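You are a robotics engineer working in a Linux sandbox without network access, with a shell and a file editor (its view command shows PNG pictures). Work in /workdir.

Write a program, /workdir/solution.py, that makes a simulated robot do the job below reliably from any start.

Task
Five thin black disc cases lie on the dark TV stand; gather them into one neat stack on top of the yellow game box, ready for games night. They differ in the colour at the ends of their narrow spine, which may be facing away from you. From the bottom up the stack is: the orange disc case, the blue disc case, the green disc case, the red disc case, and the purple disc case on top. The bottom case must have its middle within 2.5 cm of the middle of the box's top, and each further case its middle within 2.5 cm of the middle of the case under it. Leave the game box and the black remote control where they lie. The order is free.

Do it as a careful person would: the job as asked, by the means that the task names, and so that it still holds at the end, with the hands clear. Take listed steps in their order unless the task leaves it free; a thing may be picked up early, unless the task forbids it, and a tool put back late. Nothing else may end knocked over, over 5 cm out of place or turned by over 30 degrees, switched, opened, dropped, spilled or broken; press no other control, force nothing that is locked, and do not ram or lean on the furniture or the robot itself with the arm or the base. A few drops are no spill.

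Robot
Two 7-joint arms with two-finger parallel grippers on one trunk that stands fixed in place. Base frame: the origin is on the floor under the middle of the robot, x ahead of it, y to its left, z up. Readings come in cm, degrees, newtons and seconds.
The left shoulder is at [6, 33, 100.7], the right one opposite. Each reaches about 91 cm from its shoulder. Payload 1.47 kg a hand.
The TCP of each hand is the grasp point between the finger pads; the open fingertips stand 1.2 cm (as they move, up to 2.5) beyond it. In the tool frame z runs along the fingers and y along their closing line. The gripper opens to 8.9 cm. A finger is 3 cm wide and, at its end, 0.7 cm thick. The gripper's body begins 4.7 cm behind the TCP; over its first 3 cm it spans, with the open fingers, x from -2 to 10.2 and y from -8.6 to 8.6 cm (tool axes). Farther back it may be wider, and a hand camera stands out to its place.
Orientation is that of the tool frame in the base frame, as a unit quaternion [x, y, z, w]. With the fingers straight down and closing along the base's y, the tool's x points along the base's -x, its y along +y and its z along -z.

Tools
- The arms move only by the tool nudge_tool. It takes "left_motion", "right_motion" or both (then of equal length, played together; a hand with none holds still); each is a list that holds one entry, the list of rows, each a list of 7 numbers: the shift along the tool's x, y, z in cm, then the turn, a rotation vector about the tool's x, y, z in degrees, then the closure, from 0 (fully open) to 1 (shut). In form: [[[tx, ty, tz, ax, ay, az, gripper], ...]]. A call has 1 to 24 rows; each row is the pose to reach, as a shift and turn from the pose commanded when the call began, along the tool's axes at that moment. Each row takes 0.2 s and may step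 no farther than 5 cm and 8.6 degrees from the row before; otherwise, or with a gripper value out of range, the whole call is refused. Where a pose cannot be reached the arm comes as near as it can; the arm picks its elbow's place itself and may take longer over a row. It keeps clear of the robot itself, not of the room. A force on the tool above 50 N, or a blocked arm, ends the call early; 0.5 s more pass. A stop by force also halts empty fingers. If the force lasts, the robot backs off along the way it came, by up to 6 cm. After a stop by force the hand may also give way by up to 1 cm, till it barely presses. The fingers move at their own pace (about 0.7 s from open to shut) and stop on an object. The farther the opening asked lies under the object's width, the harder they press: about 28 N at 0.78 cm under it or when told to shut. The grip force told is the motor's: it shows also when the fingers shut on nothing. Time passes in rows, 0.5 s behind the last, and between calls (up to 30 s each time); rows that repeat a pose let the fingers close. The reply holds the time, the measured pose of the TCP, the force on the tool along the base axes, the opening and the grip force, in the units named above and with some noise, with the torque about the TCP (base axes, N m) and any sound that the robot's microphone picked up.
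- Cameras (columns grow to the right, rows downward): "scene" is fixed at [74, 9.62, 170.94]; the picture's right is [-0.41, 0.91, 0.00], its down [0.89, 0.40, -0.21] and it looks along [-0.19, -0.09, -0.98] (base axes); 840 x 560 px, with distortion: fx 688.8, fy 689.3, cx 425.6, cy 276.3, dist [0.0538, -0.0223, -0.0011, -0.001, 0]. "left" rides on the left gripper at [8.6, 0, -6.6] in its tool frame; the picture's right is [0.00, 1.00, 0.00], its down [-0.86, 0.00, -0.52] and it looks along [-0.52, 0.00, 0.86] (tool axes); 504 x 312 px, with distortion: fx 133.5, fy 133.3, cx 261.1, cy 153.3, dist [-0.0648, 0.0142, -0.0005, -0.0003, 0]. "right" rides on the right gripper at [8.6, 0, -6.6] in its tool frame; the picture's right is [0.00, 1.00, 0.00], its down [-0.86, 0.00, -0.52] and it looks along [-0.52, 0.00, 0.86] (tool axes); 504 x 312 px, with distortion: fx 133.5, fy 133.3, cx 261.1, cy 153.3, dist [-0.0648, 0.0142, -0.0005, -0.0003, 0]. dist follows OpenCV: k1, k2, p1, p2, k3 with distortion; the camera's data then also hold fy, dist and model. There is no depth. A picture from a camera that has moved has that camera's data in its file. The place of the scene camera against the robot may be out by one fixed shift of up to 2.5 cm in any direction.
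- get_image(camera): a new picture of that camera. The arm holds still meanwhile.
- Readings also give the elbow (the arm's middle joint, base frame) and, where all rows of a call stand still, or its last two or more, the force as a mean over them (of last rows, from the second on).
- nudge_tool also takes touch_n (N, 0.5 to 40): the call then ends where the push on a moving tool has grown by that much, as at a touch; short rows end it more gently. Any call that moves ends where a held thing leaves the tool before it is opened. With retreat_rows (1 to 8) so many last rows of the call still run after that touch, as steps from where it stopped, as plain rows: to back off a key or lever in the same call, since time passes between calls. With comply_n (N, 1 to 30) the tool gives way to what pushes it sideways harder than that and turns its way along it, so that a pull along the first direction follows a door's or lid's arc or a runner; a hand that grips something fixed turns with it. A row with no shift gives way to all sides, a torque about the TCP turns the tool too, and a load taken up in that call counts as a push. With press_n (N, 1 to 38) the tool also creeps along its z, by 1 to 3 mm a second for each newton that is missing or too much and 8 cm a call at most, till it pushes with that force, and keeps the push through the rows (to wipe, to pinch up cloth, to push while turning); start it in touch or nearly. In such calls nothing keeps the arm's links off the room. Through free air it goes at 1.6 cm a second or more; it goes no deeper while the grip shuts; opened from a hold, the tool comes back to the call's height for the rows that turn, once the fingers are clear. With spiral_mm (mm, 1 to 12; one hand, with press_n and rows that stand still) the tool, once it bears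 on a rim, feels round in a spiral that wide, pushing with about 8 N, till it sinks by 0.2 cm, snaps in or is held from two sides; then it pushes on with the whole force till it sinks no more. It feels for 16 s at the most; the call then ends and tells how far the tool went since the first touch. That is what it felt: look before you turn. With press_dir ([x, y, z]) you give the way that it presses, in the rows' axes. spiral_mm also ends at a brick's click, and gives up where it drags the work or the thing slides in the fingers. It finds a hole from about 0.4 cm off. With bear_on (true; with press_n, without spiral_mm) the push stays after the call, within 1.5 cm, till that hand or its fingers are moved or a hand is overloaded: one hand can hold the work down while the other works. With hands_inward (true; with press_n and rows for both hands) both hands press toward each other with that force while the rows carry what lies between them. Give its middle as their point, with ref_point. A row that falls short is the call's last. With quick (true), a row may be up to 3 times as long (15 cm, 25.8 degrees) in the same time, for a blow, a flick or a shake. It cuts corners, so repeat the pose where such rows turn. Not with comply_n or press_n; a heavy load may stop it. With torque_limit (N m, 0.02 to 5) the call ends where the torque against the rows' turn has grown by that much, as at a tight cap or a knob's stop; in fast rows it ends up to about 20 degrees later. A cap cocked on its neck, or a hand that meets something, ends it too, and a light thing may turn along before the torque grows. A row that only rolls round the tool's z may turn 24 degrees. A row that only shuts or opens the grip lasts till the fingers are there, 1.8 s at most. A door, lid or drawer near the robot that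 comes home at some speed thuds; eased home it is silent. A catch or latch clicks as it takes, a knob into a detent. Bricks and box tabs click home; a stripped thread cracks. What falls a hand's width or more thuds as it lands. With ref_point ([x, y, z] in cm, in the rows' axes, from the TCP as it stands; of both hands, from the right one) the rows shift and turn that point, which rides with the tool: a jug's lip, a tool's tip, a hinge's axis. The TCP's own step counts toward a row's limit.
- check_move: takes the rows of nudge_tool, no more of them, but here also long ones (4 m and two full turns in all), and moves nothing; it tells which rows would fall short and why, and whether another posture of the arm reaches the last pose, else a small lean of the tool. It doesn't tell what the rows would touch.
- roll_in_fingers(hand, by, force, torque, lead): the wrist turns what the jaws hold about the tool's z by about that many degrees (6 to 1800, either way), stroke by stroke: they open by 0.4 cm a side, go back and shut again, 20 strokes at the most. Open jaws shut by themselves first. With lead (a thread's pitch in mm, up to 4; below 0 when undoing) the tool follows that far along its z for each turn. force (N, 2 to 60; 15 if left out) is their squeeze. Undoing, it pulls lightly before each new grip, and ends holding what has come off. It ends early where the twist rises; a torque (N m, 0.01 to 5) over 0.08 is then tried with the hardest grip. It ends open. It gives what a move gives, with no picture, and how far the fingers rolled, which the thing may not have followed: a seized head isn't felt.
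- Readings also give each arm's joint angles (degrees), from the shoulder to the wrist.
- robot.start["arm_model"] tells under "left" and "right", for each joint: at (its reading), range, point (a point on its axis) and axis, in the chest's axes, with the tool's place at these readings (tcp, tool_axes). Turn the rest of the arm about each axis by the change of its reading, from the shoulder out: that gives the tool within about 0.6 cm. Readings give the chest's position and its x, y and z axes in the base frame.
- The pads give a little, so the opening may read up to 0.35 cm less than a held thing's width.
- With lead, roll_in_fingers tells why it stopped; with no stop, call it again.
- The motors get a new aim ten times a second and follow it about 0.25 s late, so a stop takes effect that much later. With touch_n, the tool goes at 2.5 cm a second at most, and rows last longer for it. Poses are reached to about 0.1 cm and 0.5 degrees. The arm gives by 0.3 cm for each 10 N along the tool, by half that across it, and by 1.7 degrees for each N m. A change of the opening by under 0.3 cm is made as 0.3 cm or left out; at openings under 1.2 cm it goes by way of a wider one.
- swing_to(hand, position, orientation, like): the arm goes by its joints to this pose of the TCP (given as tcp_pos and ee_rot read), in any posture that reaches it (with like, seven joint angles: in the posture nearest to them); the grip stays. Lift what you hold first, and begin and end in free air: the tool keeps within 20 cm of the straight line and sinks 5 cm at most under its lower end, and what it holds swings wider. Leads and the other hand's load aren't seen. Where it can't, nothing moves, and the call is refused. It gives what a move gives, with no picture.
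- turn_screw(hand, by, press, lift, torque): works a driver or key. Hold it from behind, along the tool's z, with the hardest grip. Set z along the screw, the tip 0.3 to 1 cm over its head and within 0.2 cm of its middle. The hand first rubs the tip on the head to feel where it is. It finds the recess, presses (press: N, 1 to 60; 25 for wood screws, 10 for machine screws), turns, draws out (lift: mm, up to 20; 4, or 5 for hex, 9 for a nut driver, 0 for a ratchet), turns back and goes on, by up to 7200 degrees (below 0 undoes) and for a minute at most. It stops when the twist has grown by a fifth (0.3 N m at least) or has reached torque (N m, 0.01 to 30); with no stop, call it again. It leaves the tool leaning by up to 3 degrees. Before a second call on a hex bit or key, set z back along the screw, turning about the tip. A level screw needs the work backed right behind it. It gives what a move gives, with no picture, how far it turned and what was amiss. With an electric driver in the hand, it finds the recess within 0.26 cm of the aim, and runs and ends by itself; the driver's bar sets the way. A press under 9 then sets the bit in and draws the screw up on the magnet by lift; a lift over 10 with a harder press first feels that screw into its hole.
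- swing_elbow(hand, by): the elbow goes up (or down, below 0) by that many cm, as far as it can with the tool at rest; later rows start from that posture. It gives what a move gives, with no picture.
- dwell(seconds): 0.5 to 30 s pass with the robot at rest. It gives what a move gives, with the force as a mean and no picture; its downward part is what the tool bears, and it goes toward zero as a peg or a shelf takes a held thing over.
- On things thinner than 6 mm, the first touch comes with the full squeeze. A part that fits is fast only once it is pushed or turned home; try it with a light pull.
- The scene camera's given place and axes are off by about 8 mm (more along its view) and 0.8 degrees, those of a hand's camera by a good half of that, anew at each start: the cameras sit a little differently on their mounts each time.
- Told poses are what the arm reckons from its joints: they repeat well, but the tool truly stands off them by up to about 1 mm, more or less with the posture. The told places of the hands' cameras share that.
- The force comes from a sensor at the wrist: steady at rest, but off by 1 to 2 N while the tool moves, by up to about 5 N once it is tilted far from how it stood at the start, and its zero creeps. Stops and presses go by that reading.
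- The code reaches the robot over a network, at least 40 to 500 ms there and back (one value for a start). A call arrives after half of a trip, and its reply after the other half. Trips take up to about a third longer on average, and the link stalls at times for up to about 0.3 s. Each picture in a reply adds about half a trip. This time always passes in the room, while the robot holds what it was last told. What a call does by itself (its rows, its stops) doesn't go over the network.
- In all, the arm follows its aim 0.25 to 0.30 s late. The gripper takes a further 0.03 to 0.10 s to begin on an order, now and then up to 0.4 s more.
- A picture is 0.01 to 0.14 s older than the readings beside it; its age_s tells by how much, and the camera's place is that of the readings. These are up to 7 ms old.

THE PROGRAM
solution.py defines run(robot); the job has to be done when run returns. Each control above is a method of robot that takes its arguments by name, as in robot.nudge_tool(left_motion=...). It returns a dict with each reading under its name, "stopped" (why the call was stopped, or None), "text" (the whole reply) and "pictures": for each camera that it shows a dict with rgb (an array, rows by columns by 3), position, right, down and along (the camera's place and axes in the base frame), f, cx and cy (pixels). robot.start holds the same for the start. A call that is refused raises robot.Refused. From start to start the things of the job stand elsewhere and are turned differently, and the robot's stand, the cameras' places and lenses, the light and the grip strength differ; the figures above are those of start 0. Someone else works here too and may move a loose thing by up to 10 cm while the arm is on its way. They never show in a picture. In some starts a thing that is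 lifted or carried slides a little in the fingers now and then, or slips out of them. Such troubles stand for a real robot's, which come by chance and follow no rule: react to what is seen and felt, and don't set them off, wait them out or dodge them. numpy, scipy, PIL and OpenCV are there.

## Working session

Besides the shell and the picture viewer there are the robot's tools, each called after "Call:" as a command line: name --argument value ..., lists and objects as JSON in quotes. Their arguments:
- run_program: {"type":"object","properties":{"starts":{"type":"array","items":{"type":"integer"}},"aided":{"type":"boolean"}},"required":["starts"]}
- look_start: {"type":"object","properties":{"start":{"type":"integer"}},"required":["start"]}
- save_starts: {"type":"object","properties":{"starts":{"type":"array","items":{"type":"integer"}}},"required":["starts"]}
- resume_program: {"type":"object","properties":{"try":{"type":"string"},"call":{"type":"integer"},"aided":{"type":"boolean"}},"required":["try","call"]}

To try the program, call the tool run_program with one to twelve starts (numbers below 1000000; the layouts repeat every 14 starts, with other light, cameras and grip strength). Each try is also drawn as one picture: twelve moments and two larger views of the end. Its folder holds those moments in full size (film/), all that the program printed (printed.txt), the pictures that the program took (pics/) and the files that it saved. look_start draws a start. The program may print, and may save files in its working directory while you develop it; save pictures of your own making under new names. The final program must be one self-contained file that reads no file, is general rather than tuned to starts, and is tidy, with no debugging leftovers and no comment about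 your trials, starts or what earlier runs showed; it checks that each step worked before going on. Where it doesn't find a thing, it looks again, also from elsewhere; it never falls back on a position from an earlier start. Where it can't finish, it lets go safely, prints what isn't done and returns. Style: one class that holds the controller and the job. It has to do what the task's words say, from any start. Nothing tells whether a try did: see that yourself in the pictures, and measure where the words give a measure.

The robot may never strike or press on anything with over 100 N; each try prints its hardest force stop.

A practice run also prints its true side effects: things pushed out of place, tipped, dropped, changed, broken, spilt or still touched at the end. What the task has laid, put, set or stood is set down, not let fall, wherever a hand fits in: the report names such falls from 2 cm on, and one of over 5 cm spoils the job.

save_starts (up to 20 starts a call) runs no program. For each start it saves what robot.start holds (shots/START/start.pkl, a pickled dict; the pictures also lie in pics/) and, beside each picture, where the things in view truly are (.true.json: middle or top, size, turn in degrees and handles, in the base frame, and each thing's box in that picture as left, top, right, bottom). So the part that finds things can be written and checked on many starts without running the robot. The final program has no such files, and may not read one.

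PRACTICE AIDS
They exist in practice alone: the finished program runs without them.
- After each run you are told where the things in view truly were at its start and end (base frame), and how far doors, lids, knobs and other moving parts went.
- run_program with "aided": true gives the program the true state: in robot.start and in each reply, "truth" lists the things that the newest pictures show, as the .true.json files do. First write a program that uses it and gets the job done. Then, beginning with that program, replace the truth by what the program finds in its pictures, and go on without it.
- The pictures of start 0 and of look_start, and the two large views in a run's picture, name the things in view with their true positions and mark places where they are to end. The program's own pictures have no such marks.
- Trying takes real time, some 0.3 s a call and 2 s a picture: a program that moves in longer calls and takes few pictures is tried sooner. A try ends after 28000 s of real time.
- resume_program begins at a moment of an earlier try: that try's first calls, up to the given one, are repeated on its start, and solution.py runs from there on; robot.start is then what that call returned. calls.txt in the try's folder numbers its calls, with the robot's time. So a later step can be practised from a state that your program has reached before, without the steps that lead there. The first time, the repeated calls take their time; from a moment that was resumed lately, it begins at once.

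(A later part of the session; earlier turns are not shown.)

View /workdir/v/m0.png

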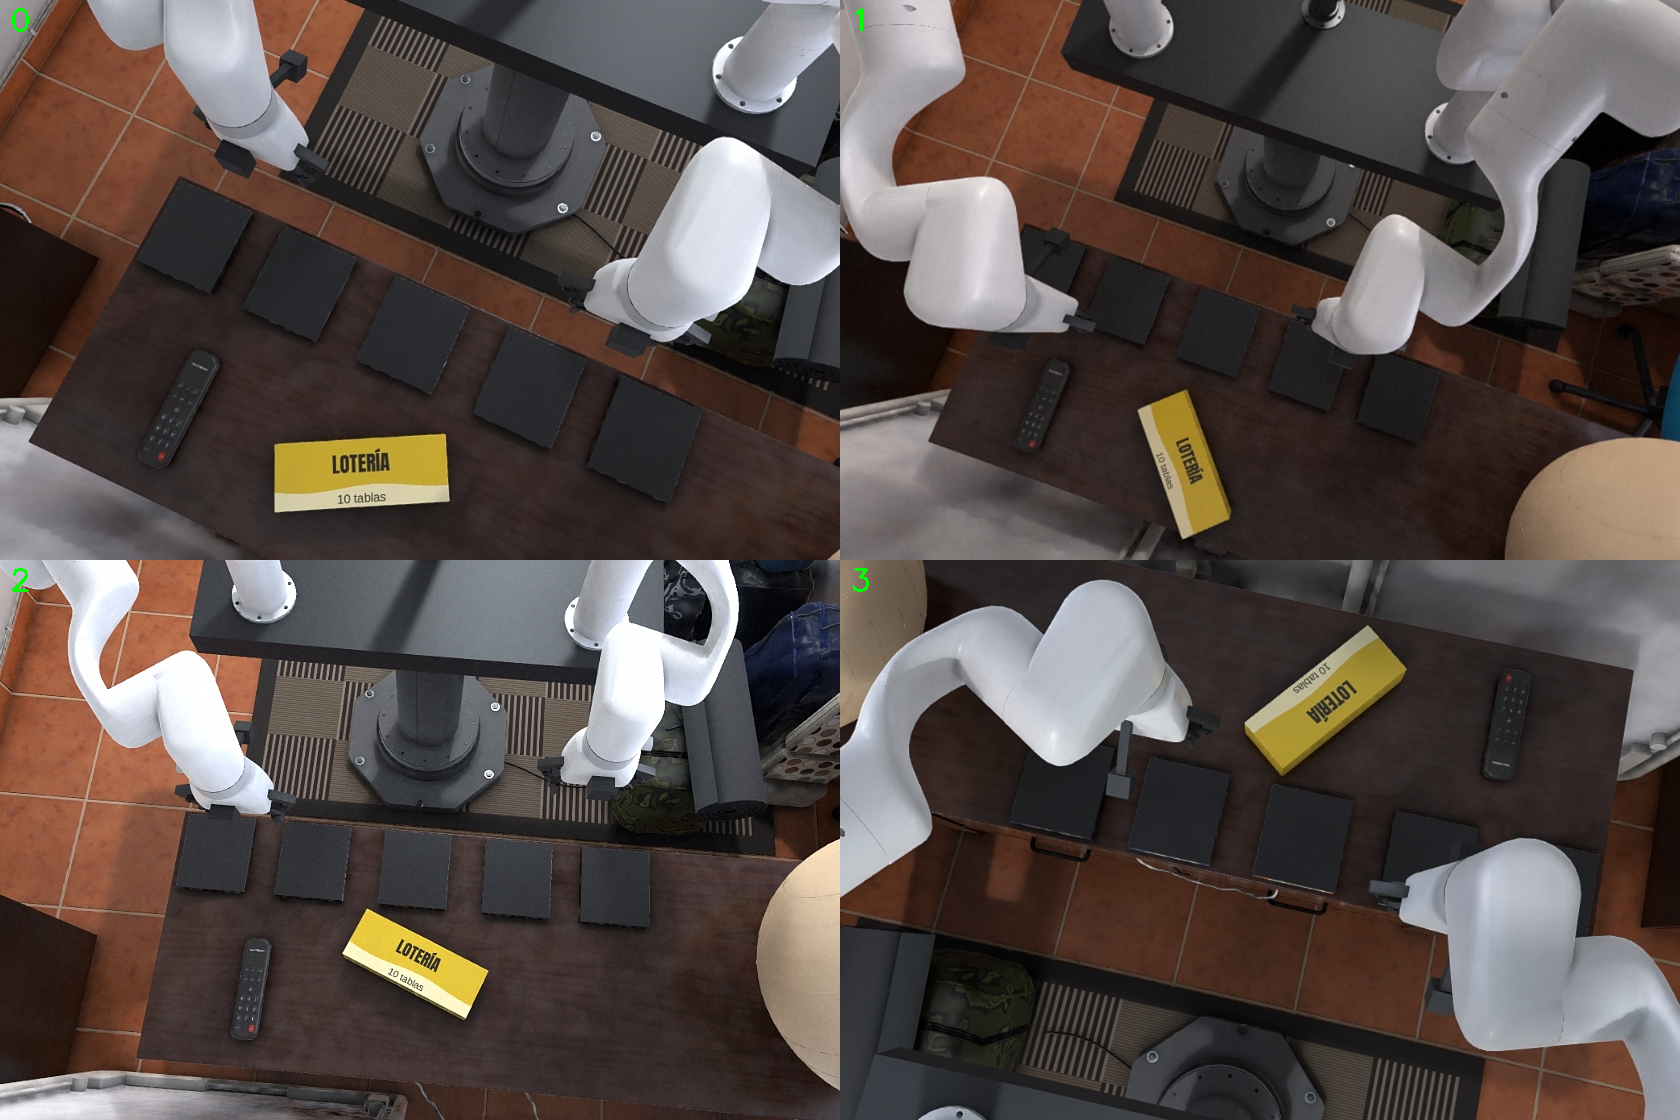

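View /workdir/v/m1.png

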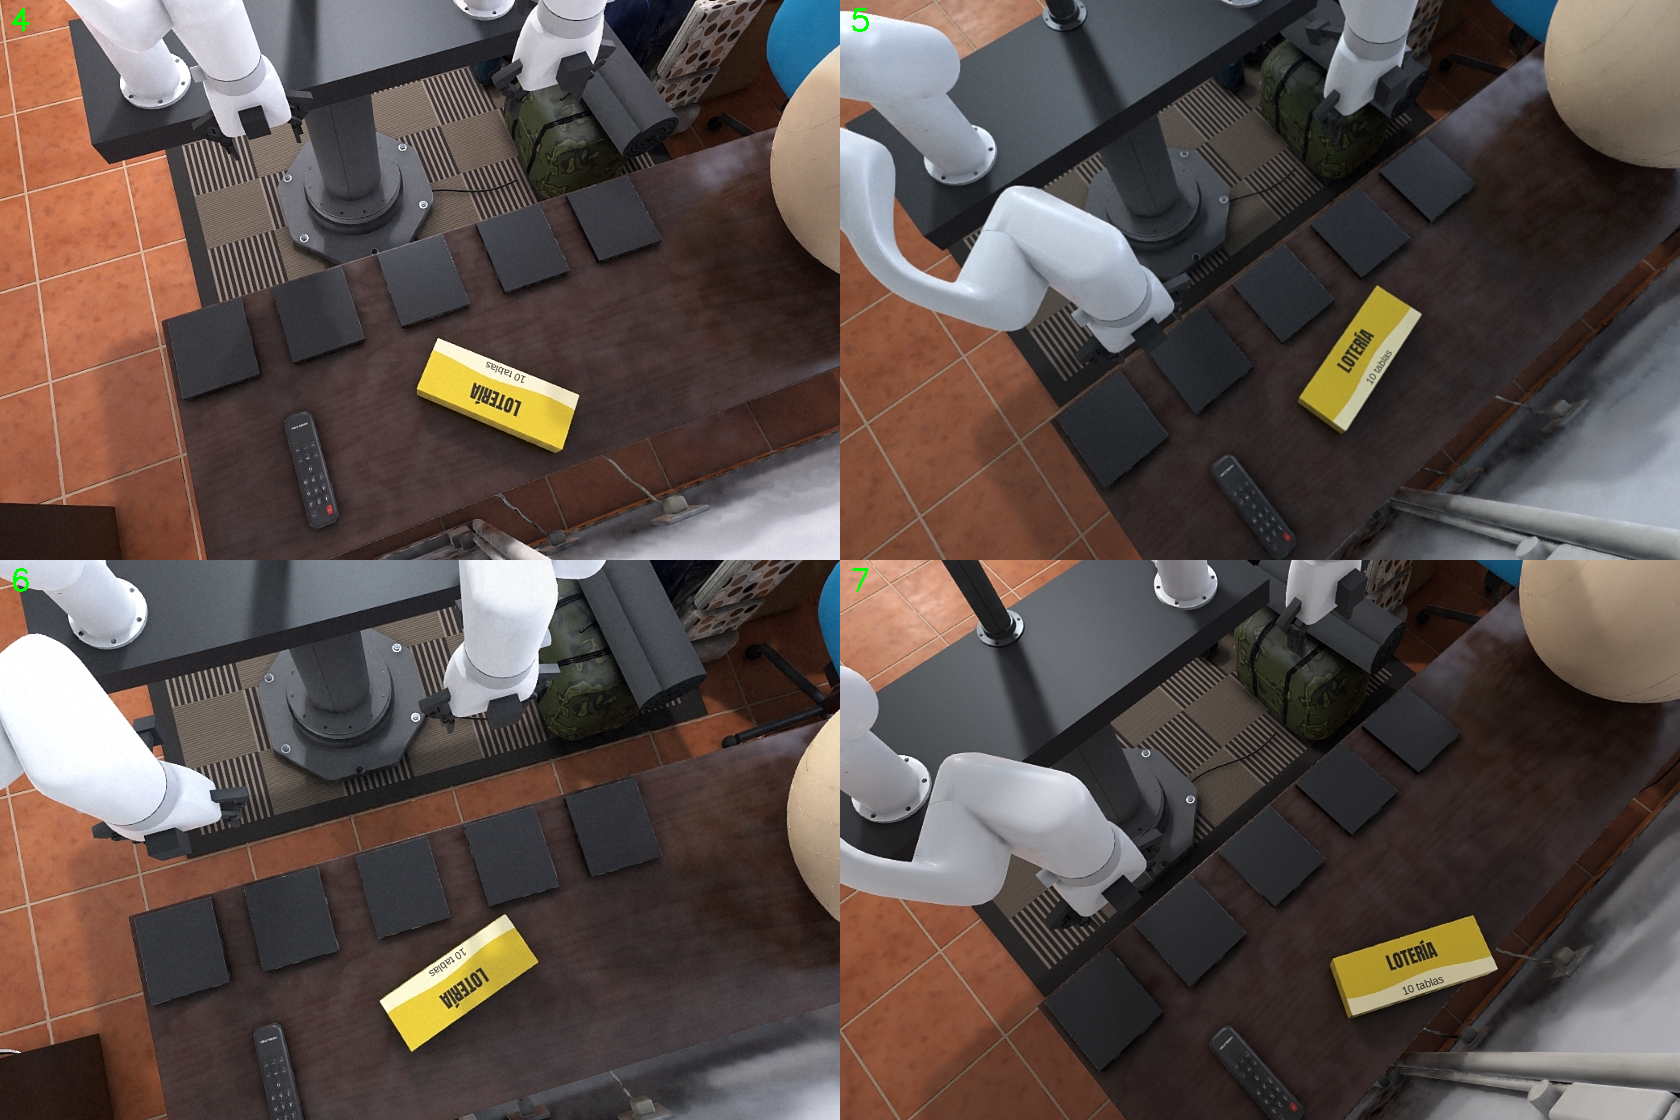

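View /workdir/v/m2.png

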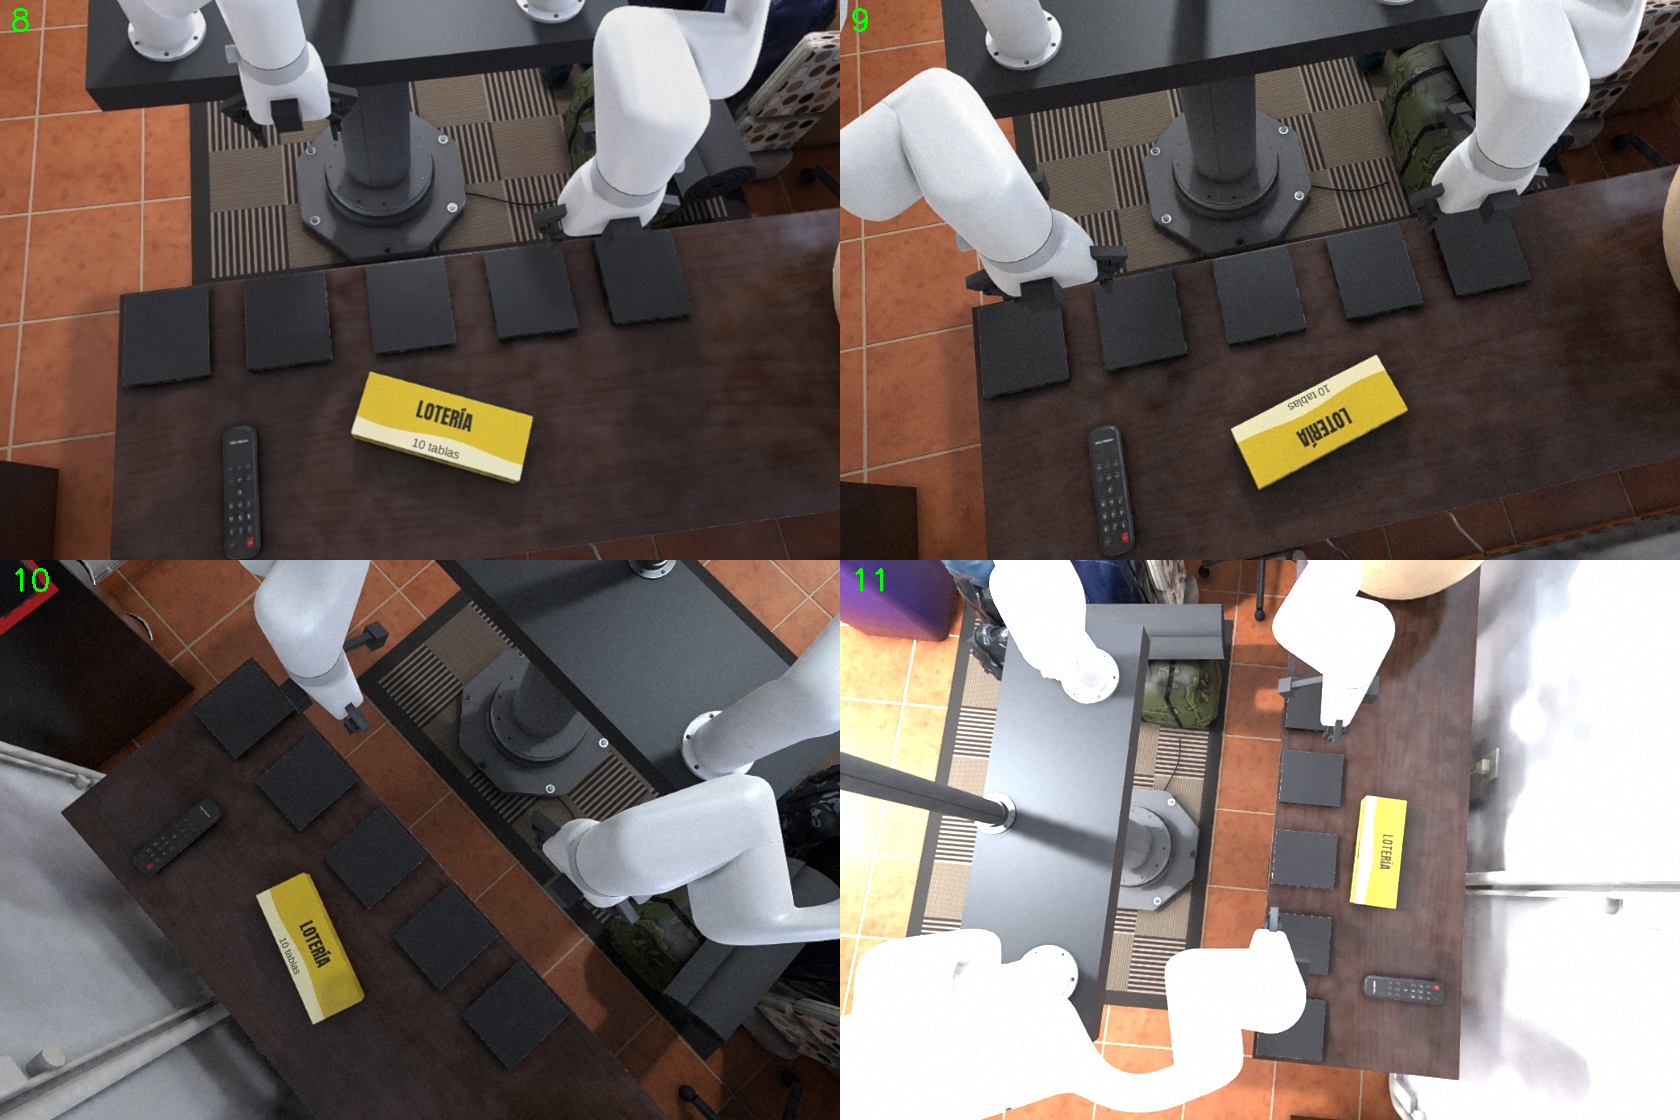

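View /workdir/v/m3.png

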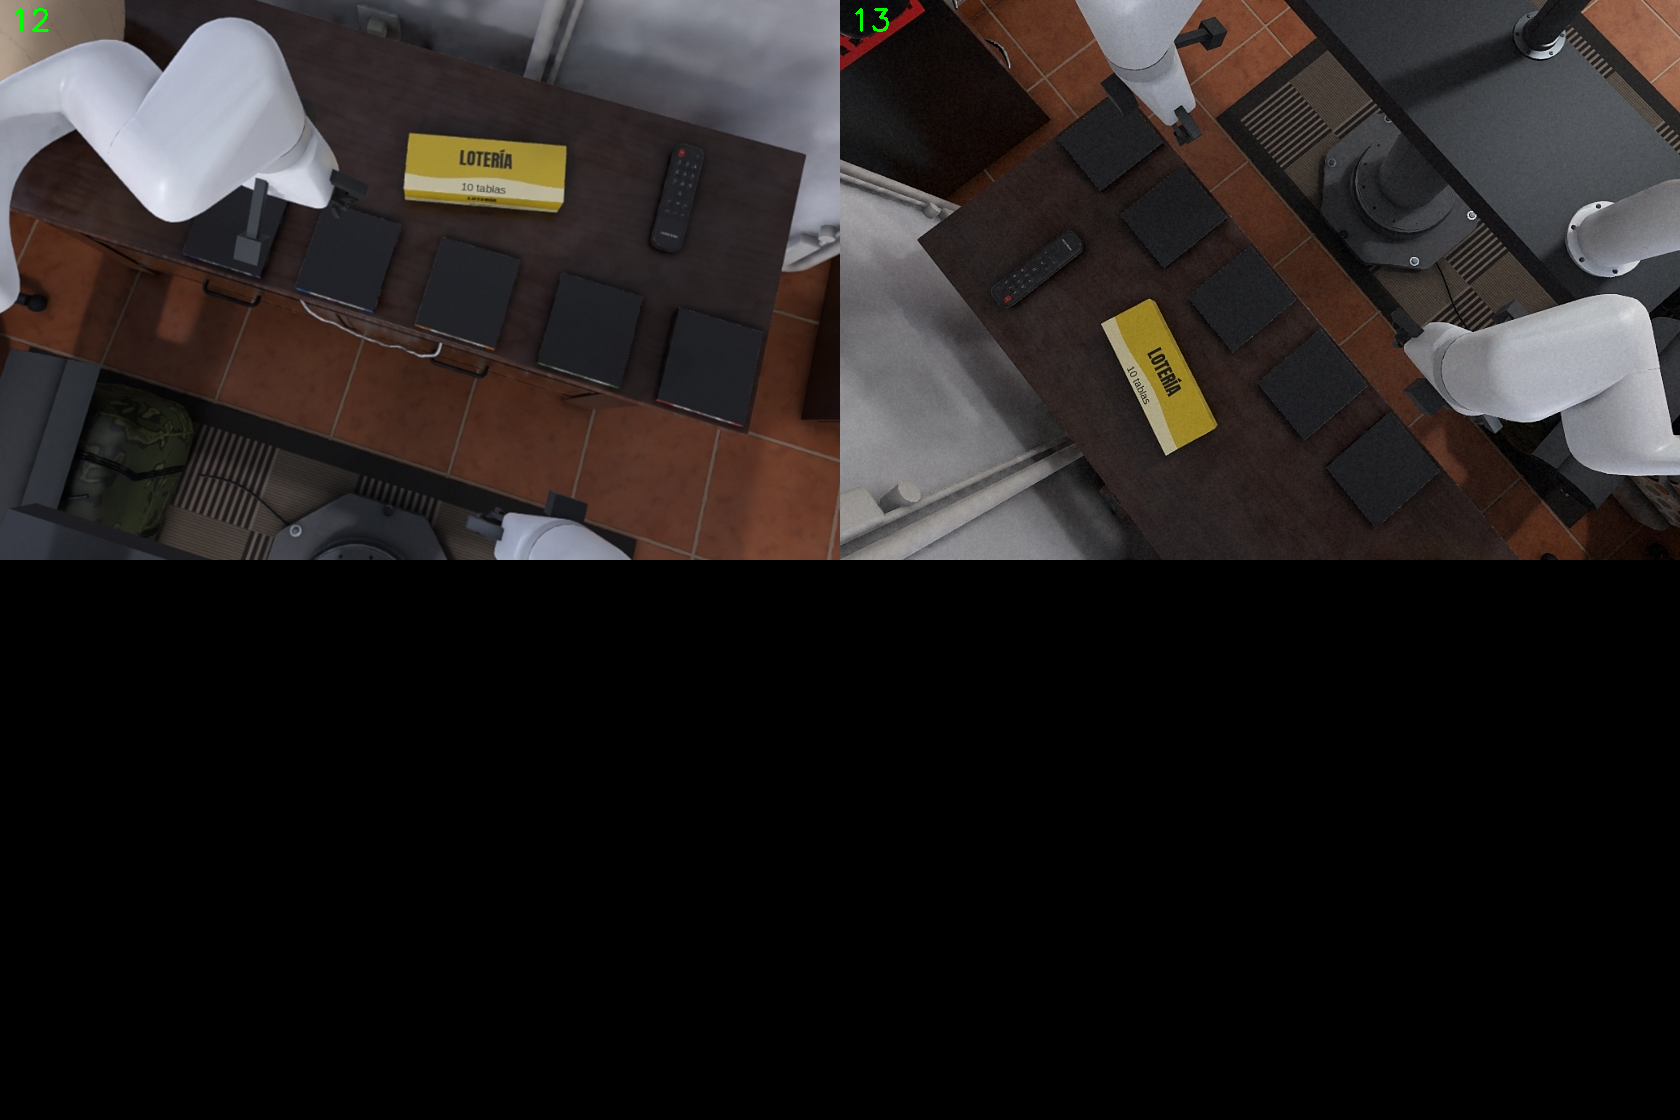

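```bash
cd /workdir; python3 -c "
import pickle,cv2,numpy as np
s=pickle.load(open(f'shots/12/start.pkl','rb'))
im=s['pictures']['scene']['rgb'][:,:,::-1].copy()
c=im[200:450,160:790]
c=np.clip((c/255.)**0.6*255*1.2,0,255).astype('uint8')
cv2.imwrite('v/a.png',cv2.resize(c,None,fx=2.6,fy=2.6,interpolation=cv2.INTER_CUBIC))
rows=[]
for i in (4,8,12):
    s=pickle.load(open(f'shots/{i}/start.pkl','rb'))
    rows.append(np.hstack([s['pictures'][h]['rgb'][:,:,::-1] for h in ('right','left')]))
cv2.imwrite('v/b.png',cv2.resize(np.vstack(rows),None,fx=1.6,fy=1.6,interpolation=cv2.INTER_CUBIC))
"
```

```text
(no output)
```

View /workdir/v/a.png

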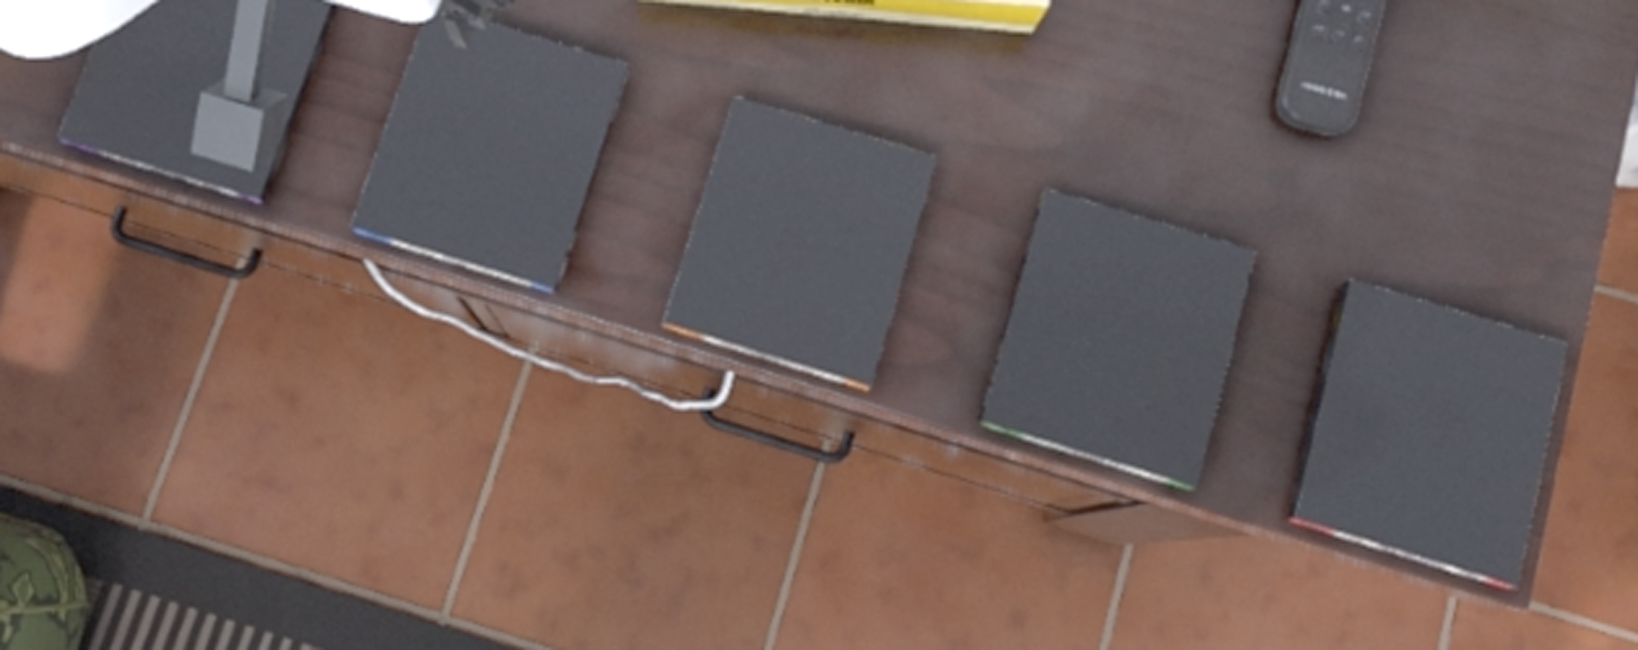

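View /workdir/v/b.png

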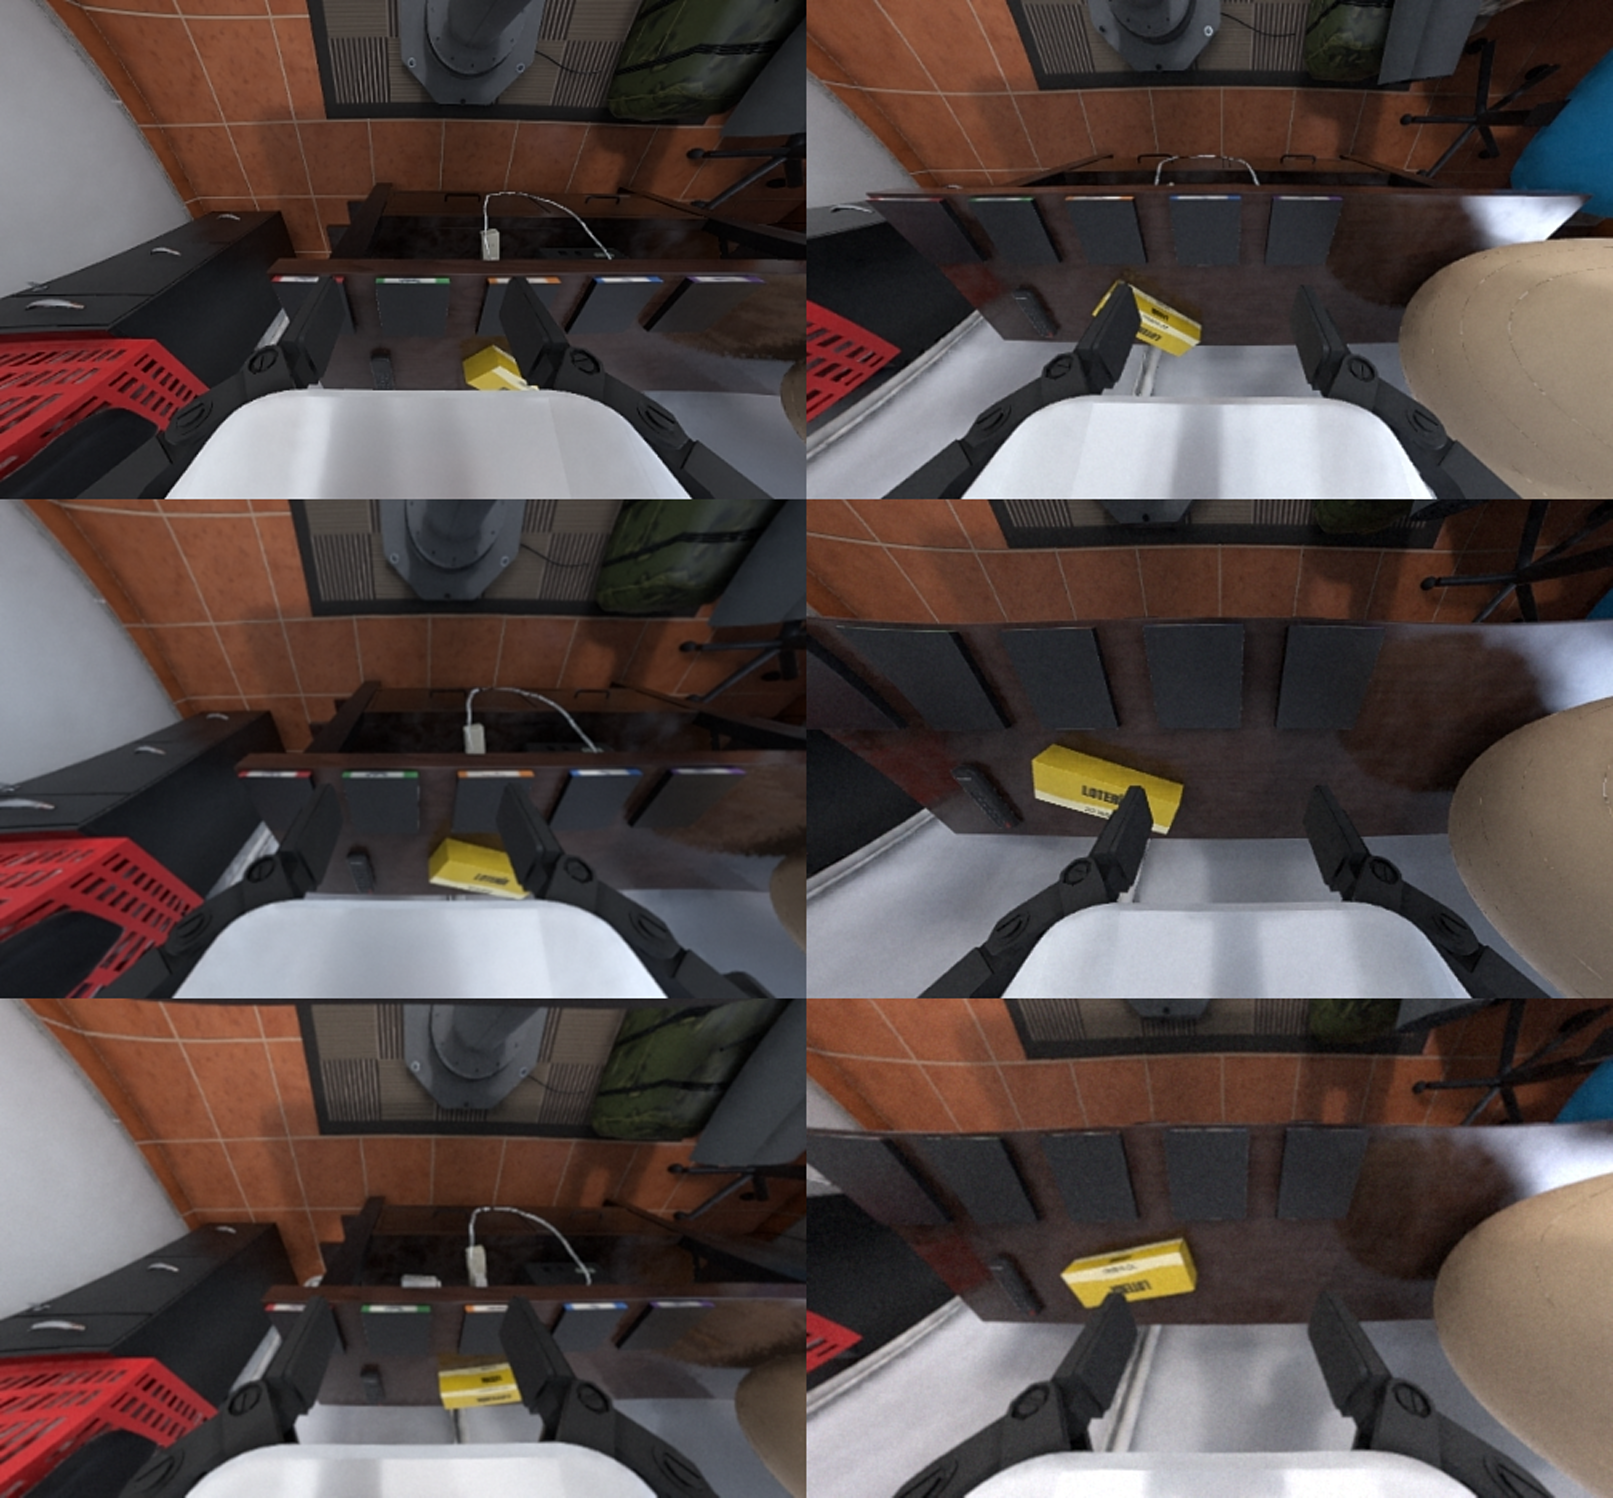

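```bash
cd /workdir; cat > util.py <<'EOF'
import pickle, json, cv2, numpy as np
from scipy.spatial.transform import Rotation as Rot
def load(i): return pickle.load(open(f'/workdir/shots/{i}/start.pkl','rb'))
def truth(i): return json.load(open(f'/workdir/shots/{i}/pics/000_scene.true.json'))['things']
def loadpic(path):
    p=json.load(open(path.replace('.png','.json')))
    for k in ('position','right','down','along','dist'): p[k]=np.array(p[k],float)
    p['rgb']=cv2.imread(path)[:,:,::-1].copy()
    return p
def proj(p,P):
    P=np.asarray(P,float)-p['position']
    x=P@p['right'];y=P@p['down'];z=P@p['along']
    x=x/z;y=y/z;r2=x*x+y*y;k1,k2,p1,p2,k3=p['dist']
    g=1+k1*r2+k2*r2*r2+k3*r2**3
    return np.stack([p['cx']+p['f']*(x*g+2*p1*x*y+p2*(r2+2*x*x)),p['cy']+p['fy']*(y*g+p1*(r2+2*y*y)+2*p2*x*y)],-1)
def ray(p,uv):
    K=np.array([[p['f'],0,p['cx']],[0,p['fy'],p['cy']],[0,0,1]])
    n=cv2.undistortPointsIter(np.array(uv,float).reshape(-1,1,2),K,np.array(p['dist']),None,None,(3,50,1e-9)).reshape(-1,2)
    return n[:,:1]*p['right']+n[:,1:]*p['down']+p['along']
def back(p,uv,z):
    d=ray(p,uv); return p['position']+d*((z-p['position'][2])/d[:,2:])
def ortho(p,z,x0=40,x1=105,y0=-60,y1=60,s=0.125):
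    X,Y=np.meshgrid(np.arange(x1,x0,-s),np.arange(y1,y0,-s),indexing='ij')
    uv=proj(p,np.stack([X,Y,np.full_like(X,z)],-1)).astype('float32')
    return cv2.remap(p['rgb'],uv[...,0],uv[...,1],cv2.INTER_LINEAR)
def fk(m,q):
    R=np.eye(3);t=np.zeros(3);pts=[];axs=[]
    for a,p,ax,qi in zip(m['at'],m['point'],m['axis'],q):
        p=np.array(p);ax=np.array(ax)
        pts.append(R@p+t);axs.append(R@ax)
        r=Rot.from_rotvec(ax/np.linalg.norm(ax)*np.radians(qi-a)).as_matrix()
        t=t+R@(p-r@p);R=R@r
    o=np.array([0,0,100.7])
    return R@m['tcp']+t+o,R@np.array(m['tool_axes']).T,np.array(pts)+o,np.array(axs)
EOF
python3 -c "
from util import *
np.set_printoptions(precision=2,suppress=True)
s=load(0)
for h in ('left','right'):
  m=s['arm_model'][h]
  print(fk(m,[0]*7))
  s2=load(3);print(fk(m,s2[h+'_joint angles'])[:2],s2[h+'_tcp_pos'])
p=load(4)['pictures']['scene']
print(back(p,[[72,22],[95,147],[400,83],[155,82]],74))
p=load(11)['pictures']['scene']
print(back(p,[[305,67],[255,455],[128,420],[250,115]],74))
print(back(p,[[415,497],[620,520],[640,5],[450,60]],67.6))
p=load(0)['pictures']['scene']
print(back(p,[[180,177],[30,441],[840,468]],67.6))
ims=[]
for i in (0,2,4,11,12,13):
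  o=ortho(load(i)['pictures']['scene'],69,x0=40,x1=110,y0=-60,y1=90,s=0.2)
  ims.append(np.clip((o/255.)**0.6*255,0,255).astype('uint8')[:,:,::-1])
cv2.imwrite('v/a.png',np.vstack([np.hstack(ims[k:k+2]) for k in (0,2,4)]))
"
```

```text
(array([ -4.09,  33.01, 188.93]), array([[-1.,  0., -0.],
       [-0., -1.,  0.],
       [-0.,  0.,  1.]]), array([[  6.  ,  33.  , 100.7 ],
       [  6.  ,  33.  , 100.7 ],
       [  6.  ,  33.  , 130.  ],
       [ 11.26,  32.99, 130.  ],
       [  3.51,  33.  , 164.25],
       [  3.51,  33.  , 164.25],
       [ -4.08,  33.  , 173.95]]), array([[ 0.,  0., -1.],
       [ 0.,  1.,  0.],
       [-0., -0., -1.],
       [ 0.,  1., -0.],
       [-0., -0., -1.],
       [ 0.,  1., -0.],
       [ 0., -0., -1.]]))
(array([63.78, 17.56, 91.  ]), array([[-1., -0.,  0.],
       [-0.,  1., -0.],
       [-0., -0., -1.]])) [63.76, 17.55, 91.03]
(array([ -4.1 , -33.01, 188.92]), array([[-1., -0., -0.],
       [ 0., -1., -0.],
       [-0., -0.,  1.]]), array([[  6.  , -33.  , 100.7 ],
       [  6.  , -33.  , 100.7 ],
       [  6.  , -33.  , 130.  ],
       [ 11.25, -32.99, 130.  ],
       [  3.51, -33.  , 164.25],
       [  3.51, -33.  , 164.25],
       [ -4.09, -33.  , 173.94]]), array([[ 0.,  0.,  1.],
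       [ 0.,  1.,  0.],
       [-0., -0.,  1.],
       [ 0.,  1.,  0.],
       [-0., -0.,  1.],
       [ 0.,  1.,  0.],
       [-0., -0.,  1.]]))
(array([ 49.39, -18.74,  94.54]), array([[-1.,  0.,  0.],
       [ 0.,  1., -0.],
       [-0., -0., -1.]])) [49.4, -18.75, 94.53]
[[-15.81 -43.45  74.  ]
 [ 14.57 -44.    74.  ]
 [ 19.48  11.96  74.  ]
 [  3.79 -31.29  74.  ]]
[[ 16.48  44.59  74.  ]
 [ 16.64 -39.96  74.  ]
 [ -9.98 -35.27  74.  ]
 [  5.7   32.24  74.  ]]
[[ 50.26 -47.47  67.6 ]
 [ 94.6  -47.62  67.6 ]
 [ 93.12  71.15  67.6 ]
 [ 48.76  53.46  67.6 ]]
[[ 54.67 -41.21  67.6 ]
 [ 98.74 -41.48  67.6 ]
 [ 55.04  65.86  67.6 ]]
```

View /workdir/v/a.png

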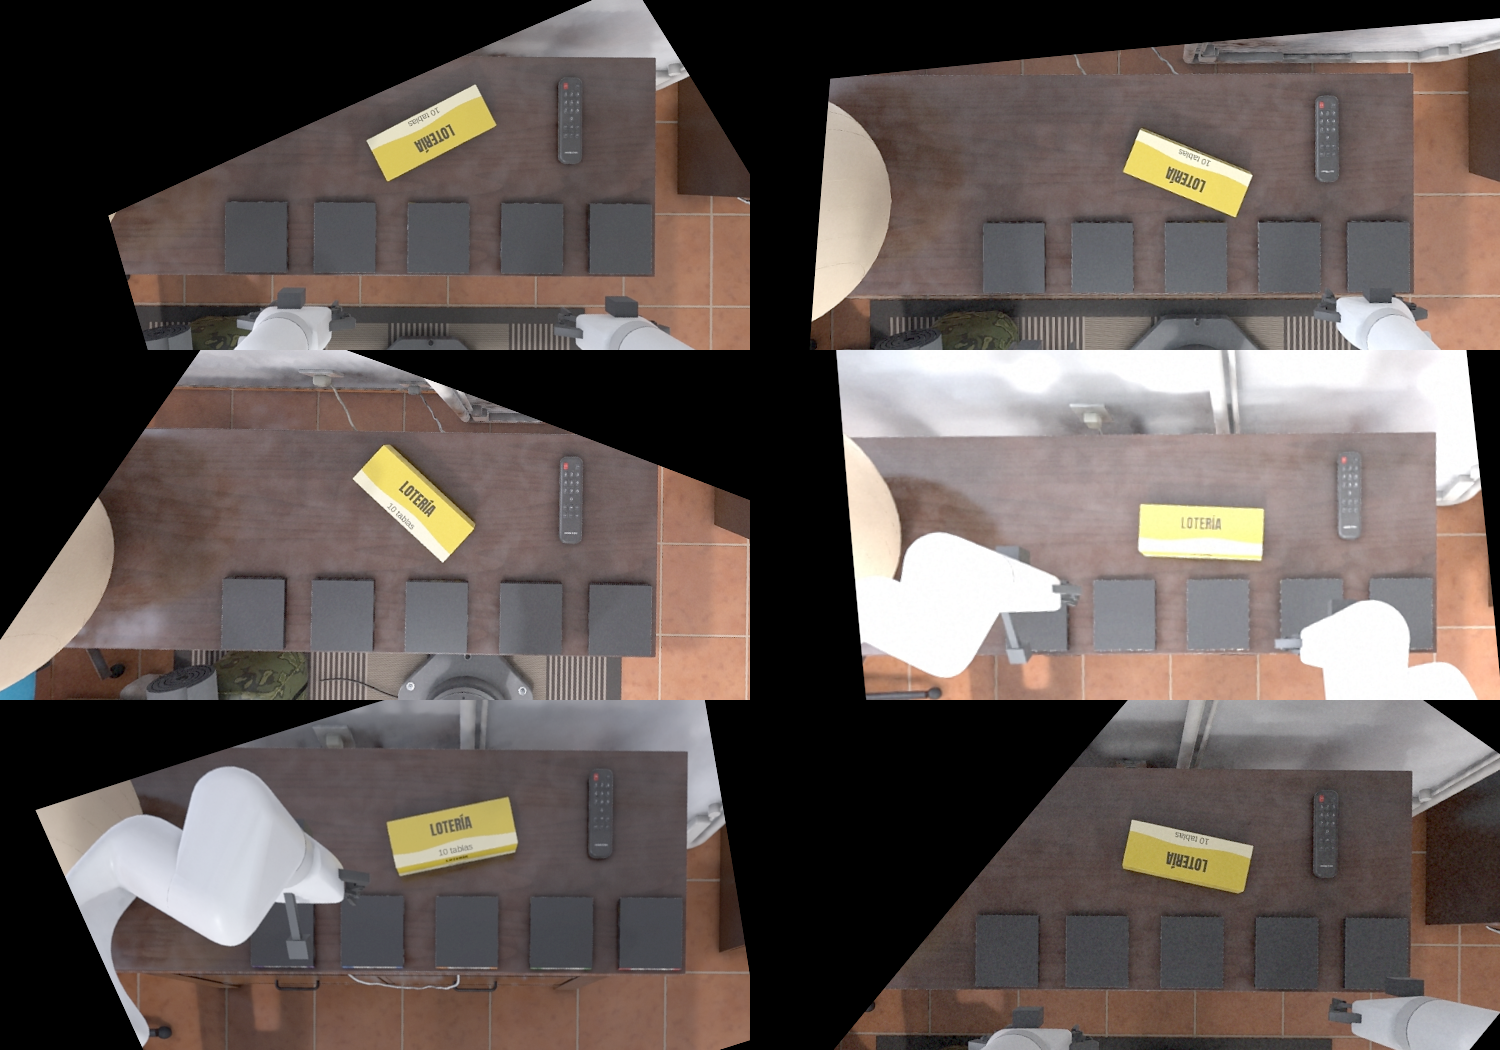

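```bash
cd /workdir; cat > kin.py <<'EOF'
from util import *
from scipy.optimize import least_squares
M=load(0)['arm_model']
def frame(yaw,pitch,roll):
    # roll 0: closing line level, camera above the fingers (when pitch 0); roll +90: camera on the left
    y,p,r=np.radians([yaw,pitch,roll])
    z=np.array([np.cos(y)*np.cos(p),np.sin(y)*np.cos(p),-np.sin(p)])
    left=np.array([-np.sin(y),np.cos(y),0]); up=np.cross(z,left)
    x=up*np.cos(r)+left*np.sin(r)
    return np.stack([x,np.cross(z,x),z],1)
def rod(a,t):
    K=np.array([[0,-a[2],a[1]],[a[2],0,-a[0]],[-a[1],a[0],0]])
    return np.eye(3)+np.sin(t)*K+(1-np.cos(t))*K@K
def fk2(m,q):
    R=np.eye(3);t=np.zeros(3);pts=[];axs=[]
    for a,p,ax,qi in zip(m['at'],m['point'],m['axis'],q):
        p=np.array(p);ax=np.array(ax)
        pts.append(R@p+t);axs.append(R@ax)
        r=rod(ax/np.linalg.norm(ax),np.radians(qi-a))
        t=t+R@(p-r@p);R=R@r
    o=np.array([0,0,100.7])
    return R@m['tcp']+t+o,R@np.array(m['tool_axes']).T,np.array(pts)+o,np.array(axs)
def ik(h,P,R,q0,it=80):
    m=M[h];lim=np.array(m['range']);q=np.array(q0,float)
    for _ in range(it):
        p,r,pts,axs=fk2(m,q)
        e=np.r_[P-p,20*Rot.from_matrix(R@r.T).as_rotvec()]
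        if np.linalg.norm(e)<0.02: return q,pts
        J=np.vstack([np.cross(axs,p-pts).T,20*axs.T])
        d=np.degrees(J.T@np.linalg.solve(J@J.T+1*np.eye(6),e))
        d*=min(1,20/np.abs(d).max())
        q=np.clip(q+d,lim[:,0]+2,lim[:,1]-2)
    return None,None
def sols(h,P,R,n=150,seed=0):
    rng=np.random.default_rng(seed);lim=np.array(M[h]['range']);out=[]
    for _ in range(n):
        q,pts=ik(h,np.array(P,float),R,rng.uniform(lim[:,0],lim[:,1]))
        if q is not None: out.append((q,pts))
    return out
EOF
python3 -c "
from kin import *
np.set_printoptions(precision=0,suppress=True,linewidth=200)
for P,yaw in (([47,38.7,68.3],0),([47,20,68.3],0),([47,0,68.3],0),([47,0,68.3],-25),([70,5,73.3],0),([70,9,73.3],-25),([78,9,73.3],0)):
    print(P,yaw)
    S=sols('left',P,frame(yaw,0,90),200)
    S=[s for s in S if s[0][1]>0 and s[0][3]>20]
    R=frame(yaw,0,90)
    def al(s):
        o=s[1][5]-s[1][6]; return np.degrees(np.arctan2(o@R[:,0],o[2]))
    S.sort(key=al)
    last=-999
    for s in S:
        if al(s)-last>12 and abs(al(s))<120: print('  %5.0f'%al(s),s[0],'elb',s[1][3],'wr',s[1][5]);last=al(s)
"
```

```text
[47, 38.7, 68.3] 0
   -118 [-78. 109.  26. 128. -67. -80.  28.] elb [14. 58. 87.] wr [22. 32. 65.]
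    -74 [ 111.  114.  -28.  139. -106.   51.  -16.] elb [-1.  9. 84.] wr [22. 31. 70.]
    -55 [  64.   87.  -27.  144. -127.   96.  -35.] elb [21.  8. 97.] wr [22. 32. 73.]
    -41 [  41.   77.  -22.  146. -143.  112.  -49.] elb [ 29.  15. 103.] wr [22. 34. 74.]
    -26 [  23.   70.  -16.  148. -161.  121.  -64.] elb [ 34.  23. 106.] wr [22. 35. 75.]
     -4 [ -2.  65.  -9. 148. 173. 123. -86.] elb [ 35.  35. 109.] wr [22. 38. 76.]
     16 [ -28.   63.    1.  147.  150.  116. -106.] elb [ 31.  46. 109.] wr [22. 41. 76.]
     43 [ -80.   77.   26.  142.  118.   81. -133.] elb [ 13.  62. 103.] wr [22. 44. 74.]
     57 [-117.  101.   37.  139.  103.   43. -147.] elb [-4. 59. 91.] wr [22. 45. 72.]
[47, 20, 68.3] 0
    -45 [130. 105. -44. 135. -93.  26. -45.] elb [-9. 10. 89.] wr [22. 15. 74.]
    -30 [  76.   68.  -21.  139. -118.   83.  -60.] elb [ 15.   5. 107.] wr [22. 16. 75.]
    -17 [  45.   61.   -1.  141. -134.  105.  -73.] elb [ 26.  13. 110.] wr [22. 18. 76.]
     -2 [  19.   63.   13.  143. -152.  118.  -88.] elb [ 32.  22. 109.] wr [22. 20. 76.]
     16 [  -2.   69.   21.  145. -173.  124. -106.] elb [ 35.  32. 107.] wr [22. 22. 76.]
     35 [ -21.   77.   26.  144.  164.  123. -125.] elb [ 34.  41. 103.] wr [22. 24. 75.]
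     57 [ -46.   91.   30.  142.  138.  109. -147.] elb [28. 52. 96.] wr [22. 26. 72.]
     77 [ -85.  115.   29.  138.  114.   75. -167.] elb [11. 57. 84.] wr [22. 27. 70.]
[47, 0, 68.3] 0
     -7 [105.  76. -39. 115. -90.  52. -83.] elb [  1.   4. 104.] wr [22. -1. 76.]
      8 [  45.   64.   17.  119. -128.  103.  -98.] elb [ 25.  12. 109.] wr [22.  1. 76.]
     20 [  25.   72.   33.  121. -146.  116. -110.] elb [ 31.  18. 106.] wr [22.  3. 75.]
     40 [   5.   87.   44.  123. -173.  124. -130.] elb [35. 27. 98.] wr [22.  5. 74.]
     54 [  -5.   98.   48.  123.  169.  123. -144.] elb [35. 32. 93.] wr [22.  6. 73.]
     73 [ -21.  116.   51.  121.  143.  114. -163.] elb [31. 38. 85.] wr [22.  7. 71.]
[47, 0, 68.3] -25
    -57 [ 138.  116.  -55.  120. -108.   24.  -33.] elb [-10.  13.  85.] wr [22.  5. 72.]
    -38 [ 110.   83.  -41.  125. -121.   60.  -52.] elb [ -1.   4. 100.] wr [23.  6. 74.]
    -24 [  85.   67.  -24.  128. -134.   82.  -66.] elb [ 11.   5. 108.] wr [23.  8. 75.]
     -7 [  56.   60.   -3.  130. -150.   97.  -83.] elb [ 22.  10. 111.] wr [24. 10. 76.]
     10 [  30.   62.   15.  132. -168.  105. -100.] elb [ 30.  18. 110.] wr [25. 12. 76.]
     28 [   7.   70.   28.  132.  173.  106. -118.] elb [ 35.  27. 106.] wr [26. 14. 75.]
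     46 [ -13.   83.   37.  131.  154.  100. -136.] elb [ 36.  36. 100.] wr [27. 15. 74.]
     74 [ -49.  116.   46.  126.  126.   70. -165.] elb [25. 49. 85.] wr [28. 17. 70.]
[70, 5, 73.3] 0
   -115 [  5. 116.  74.  64. -24. -78.  25.] elb [31. 26. 87.] wr [45. -2. 70.]
    -25 [ 89. 114. -81.  90. -91.   9. -65.] elb [11.  7. 88.] wr [45.  2. 80.]
     -9 [  70.   75.  -42.   94. -121.   48.  -81.] elb [ 19.   7. 104.] wr [45.  4. 81.]
      4 [  47.   63.  -15.   97. -136.   66.  -94.] elb [ 26.  13. 109.] wr [45.  6. 81.]
     21 [  18.   63.   17.  100. -155.   80. -111.] elb [ 33.  23. 109.] wr [45.  8. 80.]
     35 [   0.   71.   36.  101. -169.   86. -125.] elb [ 35.  30. 106.] wr [45.  9. 80.]
     52 [ -16.   86.   52.  101.  173.   86. -142.] elb [35. 37. 99.] wr [45. 11. 78.]
     74 [ -30.  112.   69.   99.  151.   78. -164.] elb [31. 42. 88.] wr [45. 12. 75.]
[70, 9, 73.3] -25
   -120 [-28. 114.  63.  92. -45. -55.  30.] elb [31. 41. 87.] wr [45. 13. 70.]
    -74 [  89.  116.  -71.  102. -139.   47.  -16.] elb [12.  8. 86.] wr [45. 13. 75.]
    -55 [  78.   93.  -58.  105. -149.   61.  -35.] elb [17.  5. 96.] wr [45. 14. 78.]
    -39 [  65.   76.  -44.  107. -160.   70.  -51.] elb [ 22.   8. 104.] wr [46. 15. 79.]
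    -27 [  52.   66.  -32.  107. -168.   74.  -63.] elb [ 26.  12. 108.] wr [46. 16. 80.]
     -2 [ 18.  57.   0. 108. 173.  75. -88.] elb [ 32.  24. 112.] wr [48. 19. 81.]
     26 [ -19.   69.   37.  106.  153.   65. -116.] elb [ 34.  40. 107.] wr [49. 22. 80.]
     49 [ -40.   93.   59.  102.  140.   49. -139.] elb [31. 48. 97.] wr [50. 25. 78.]
     66 [ -48.  113.   71.   99.  134.   35. -156.] elb [27. 49. 88.] wr [51. 26. 76.]
    114 [ 62. 116. -67.  89.  38. -64. 156.] elb [22. 13. 86.] wr [51. 26. 70.]
[78, 9, 73.3] 0
    -29 [ 71. 116. -89.  74. -94.   9. -61.] elb [19. 10. 88.] wr [53.  5. 80.]
    -14 [  61.   85.  -50.   78. -123.   39.  -76.] elb [ 24.   9. 100.] wr [53.  7. 81.]
      1 [  43.   71.  -22.   82. -139.   55.  -91.] elb [ 29.  15. 106.] wr [53.  9. 81.]
     20 [  15.   68.   12.   85. -159.   68. -110.] elb [ 34.  24. 107.] wr [53. 12. 80.]
     34 [  -2.   75.   33.   86. -173.   72. -124.] elb [ 36.  31. 104.] wr [53. 13. 80.]
     48 [ -15.   86.   50.   86.  173.   72. -138.] elb [36. 37. 99.] wr [53. 15. 78.]
     67 [ -26.  107.   70.   84.  154.   65. -157.] elb [33. 41. 90.] wr [53. 16. 76.]
```

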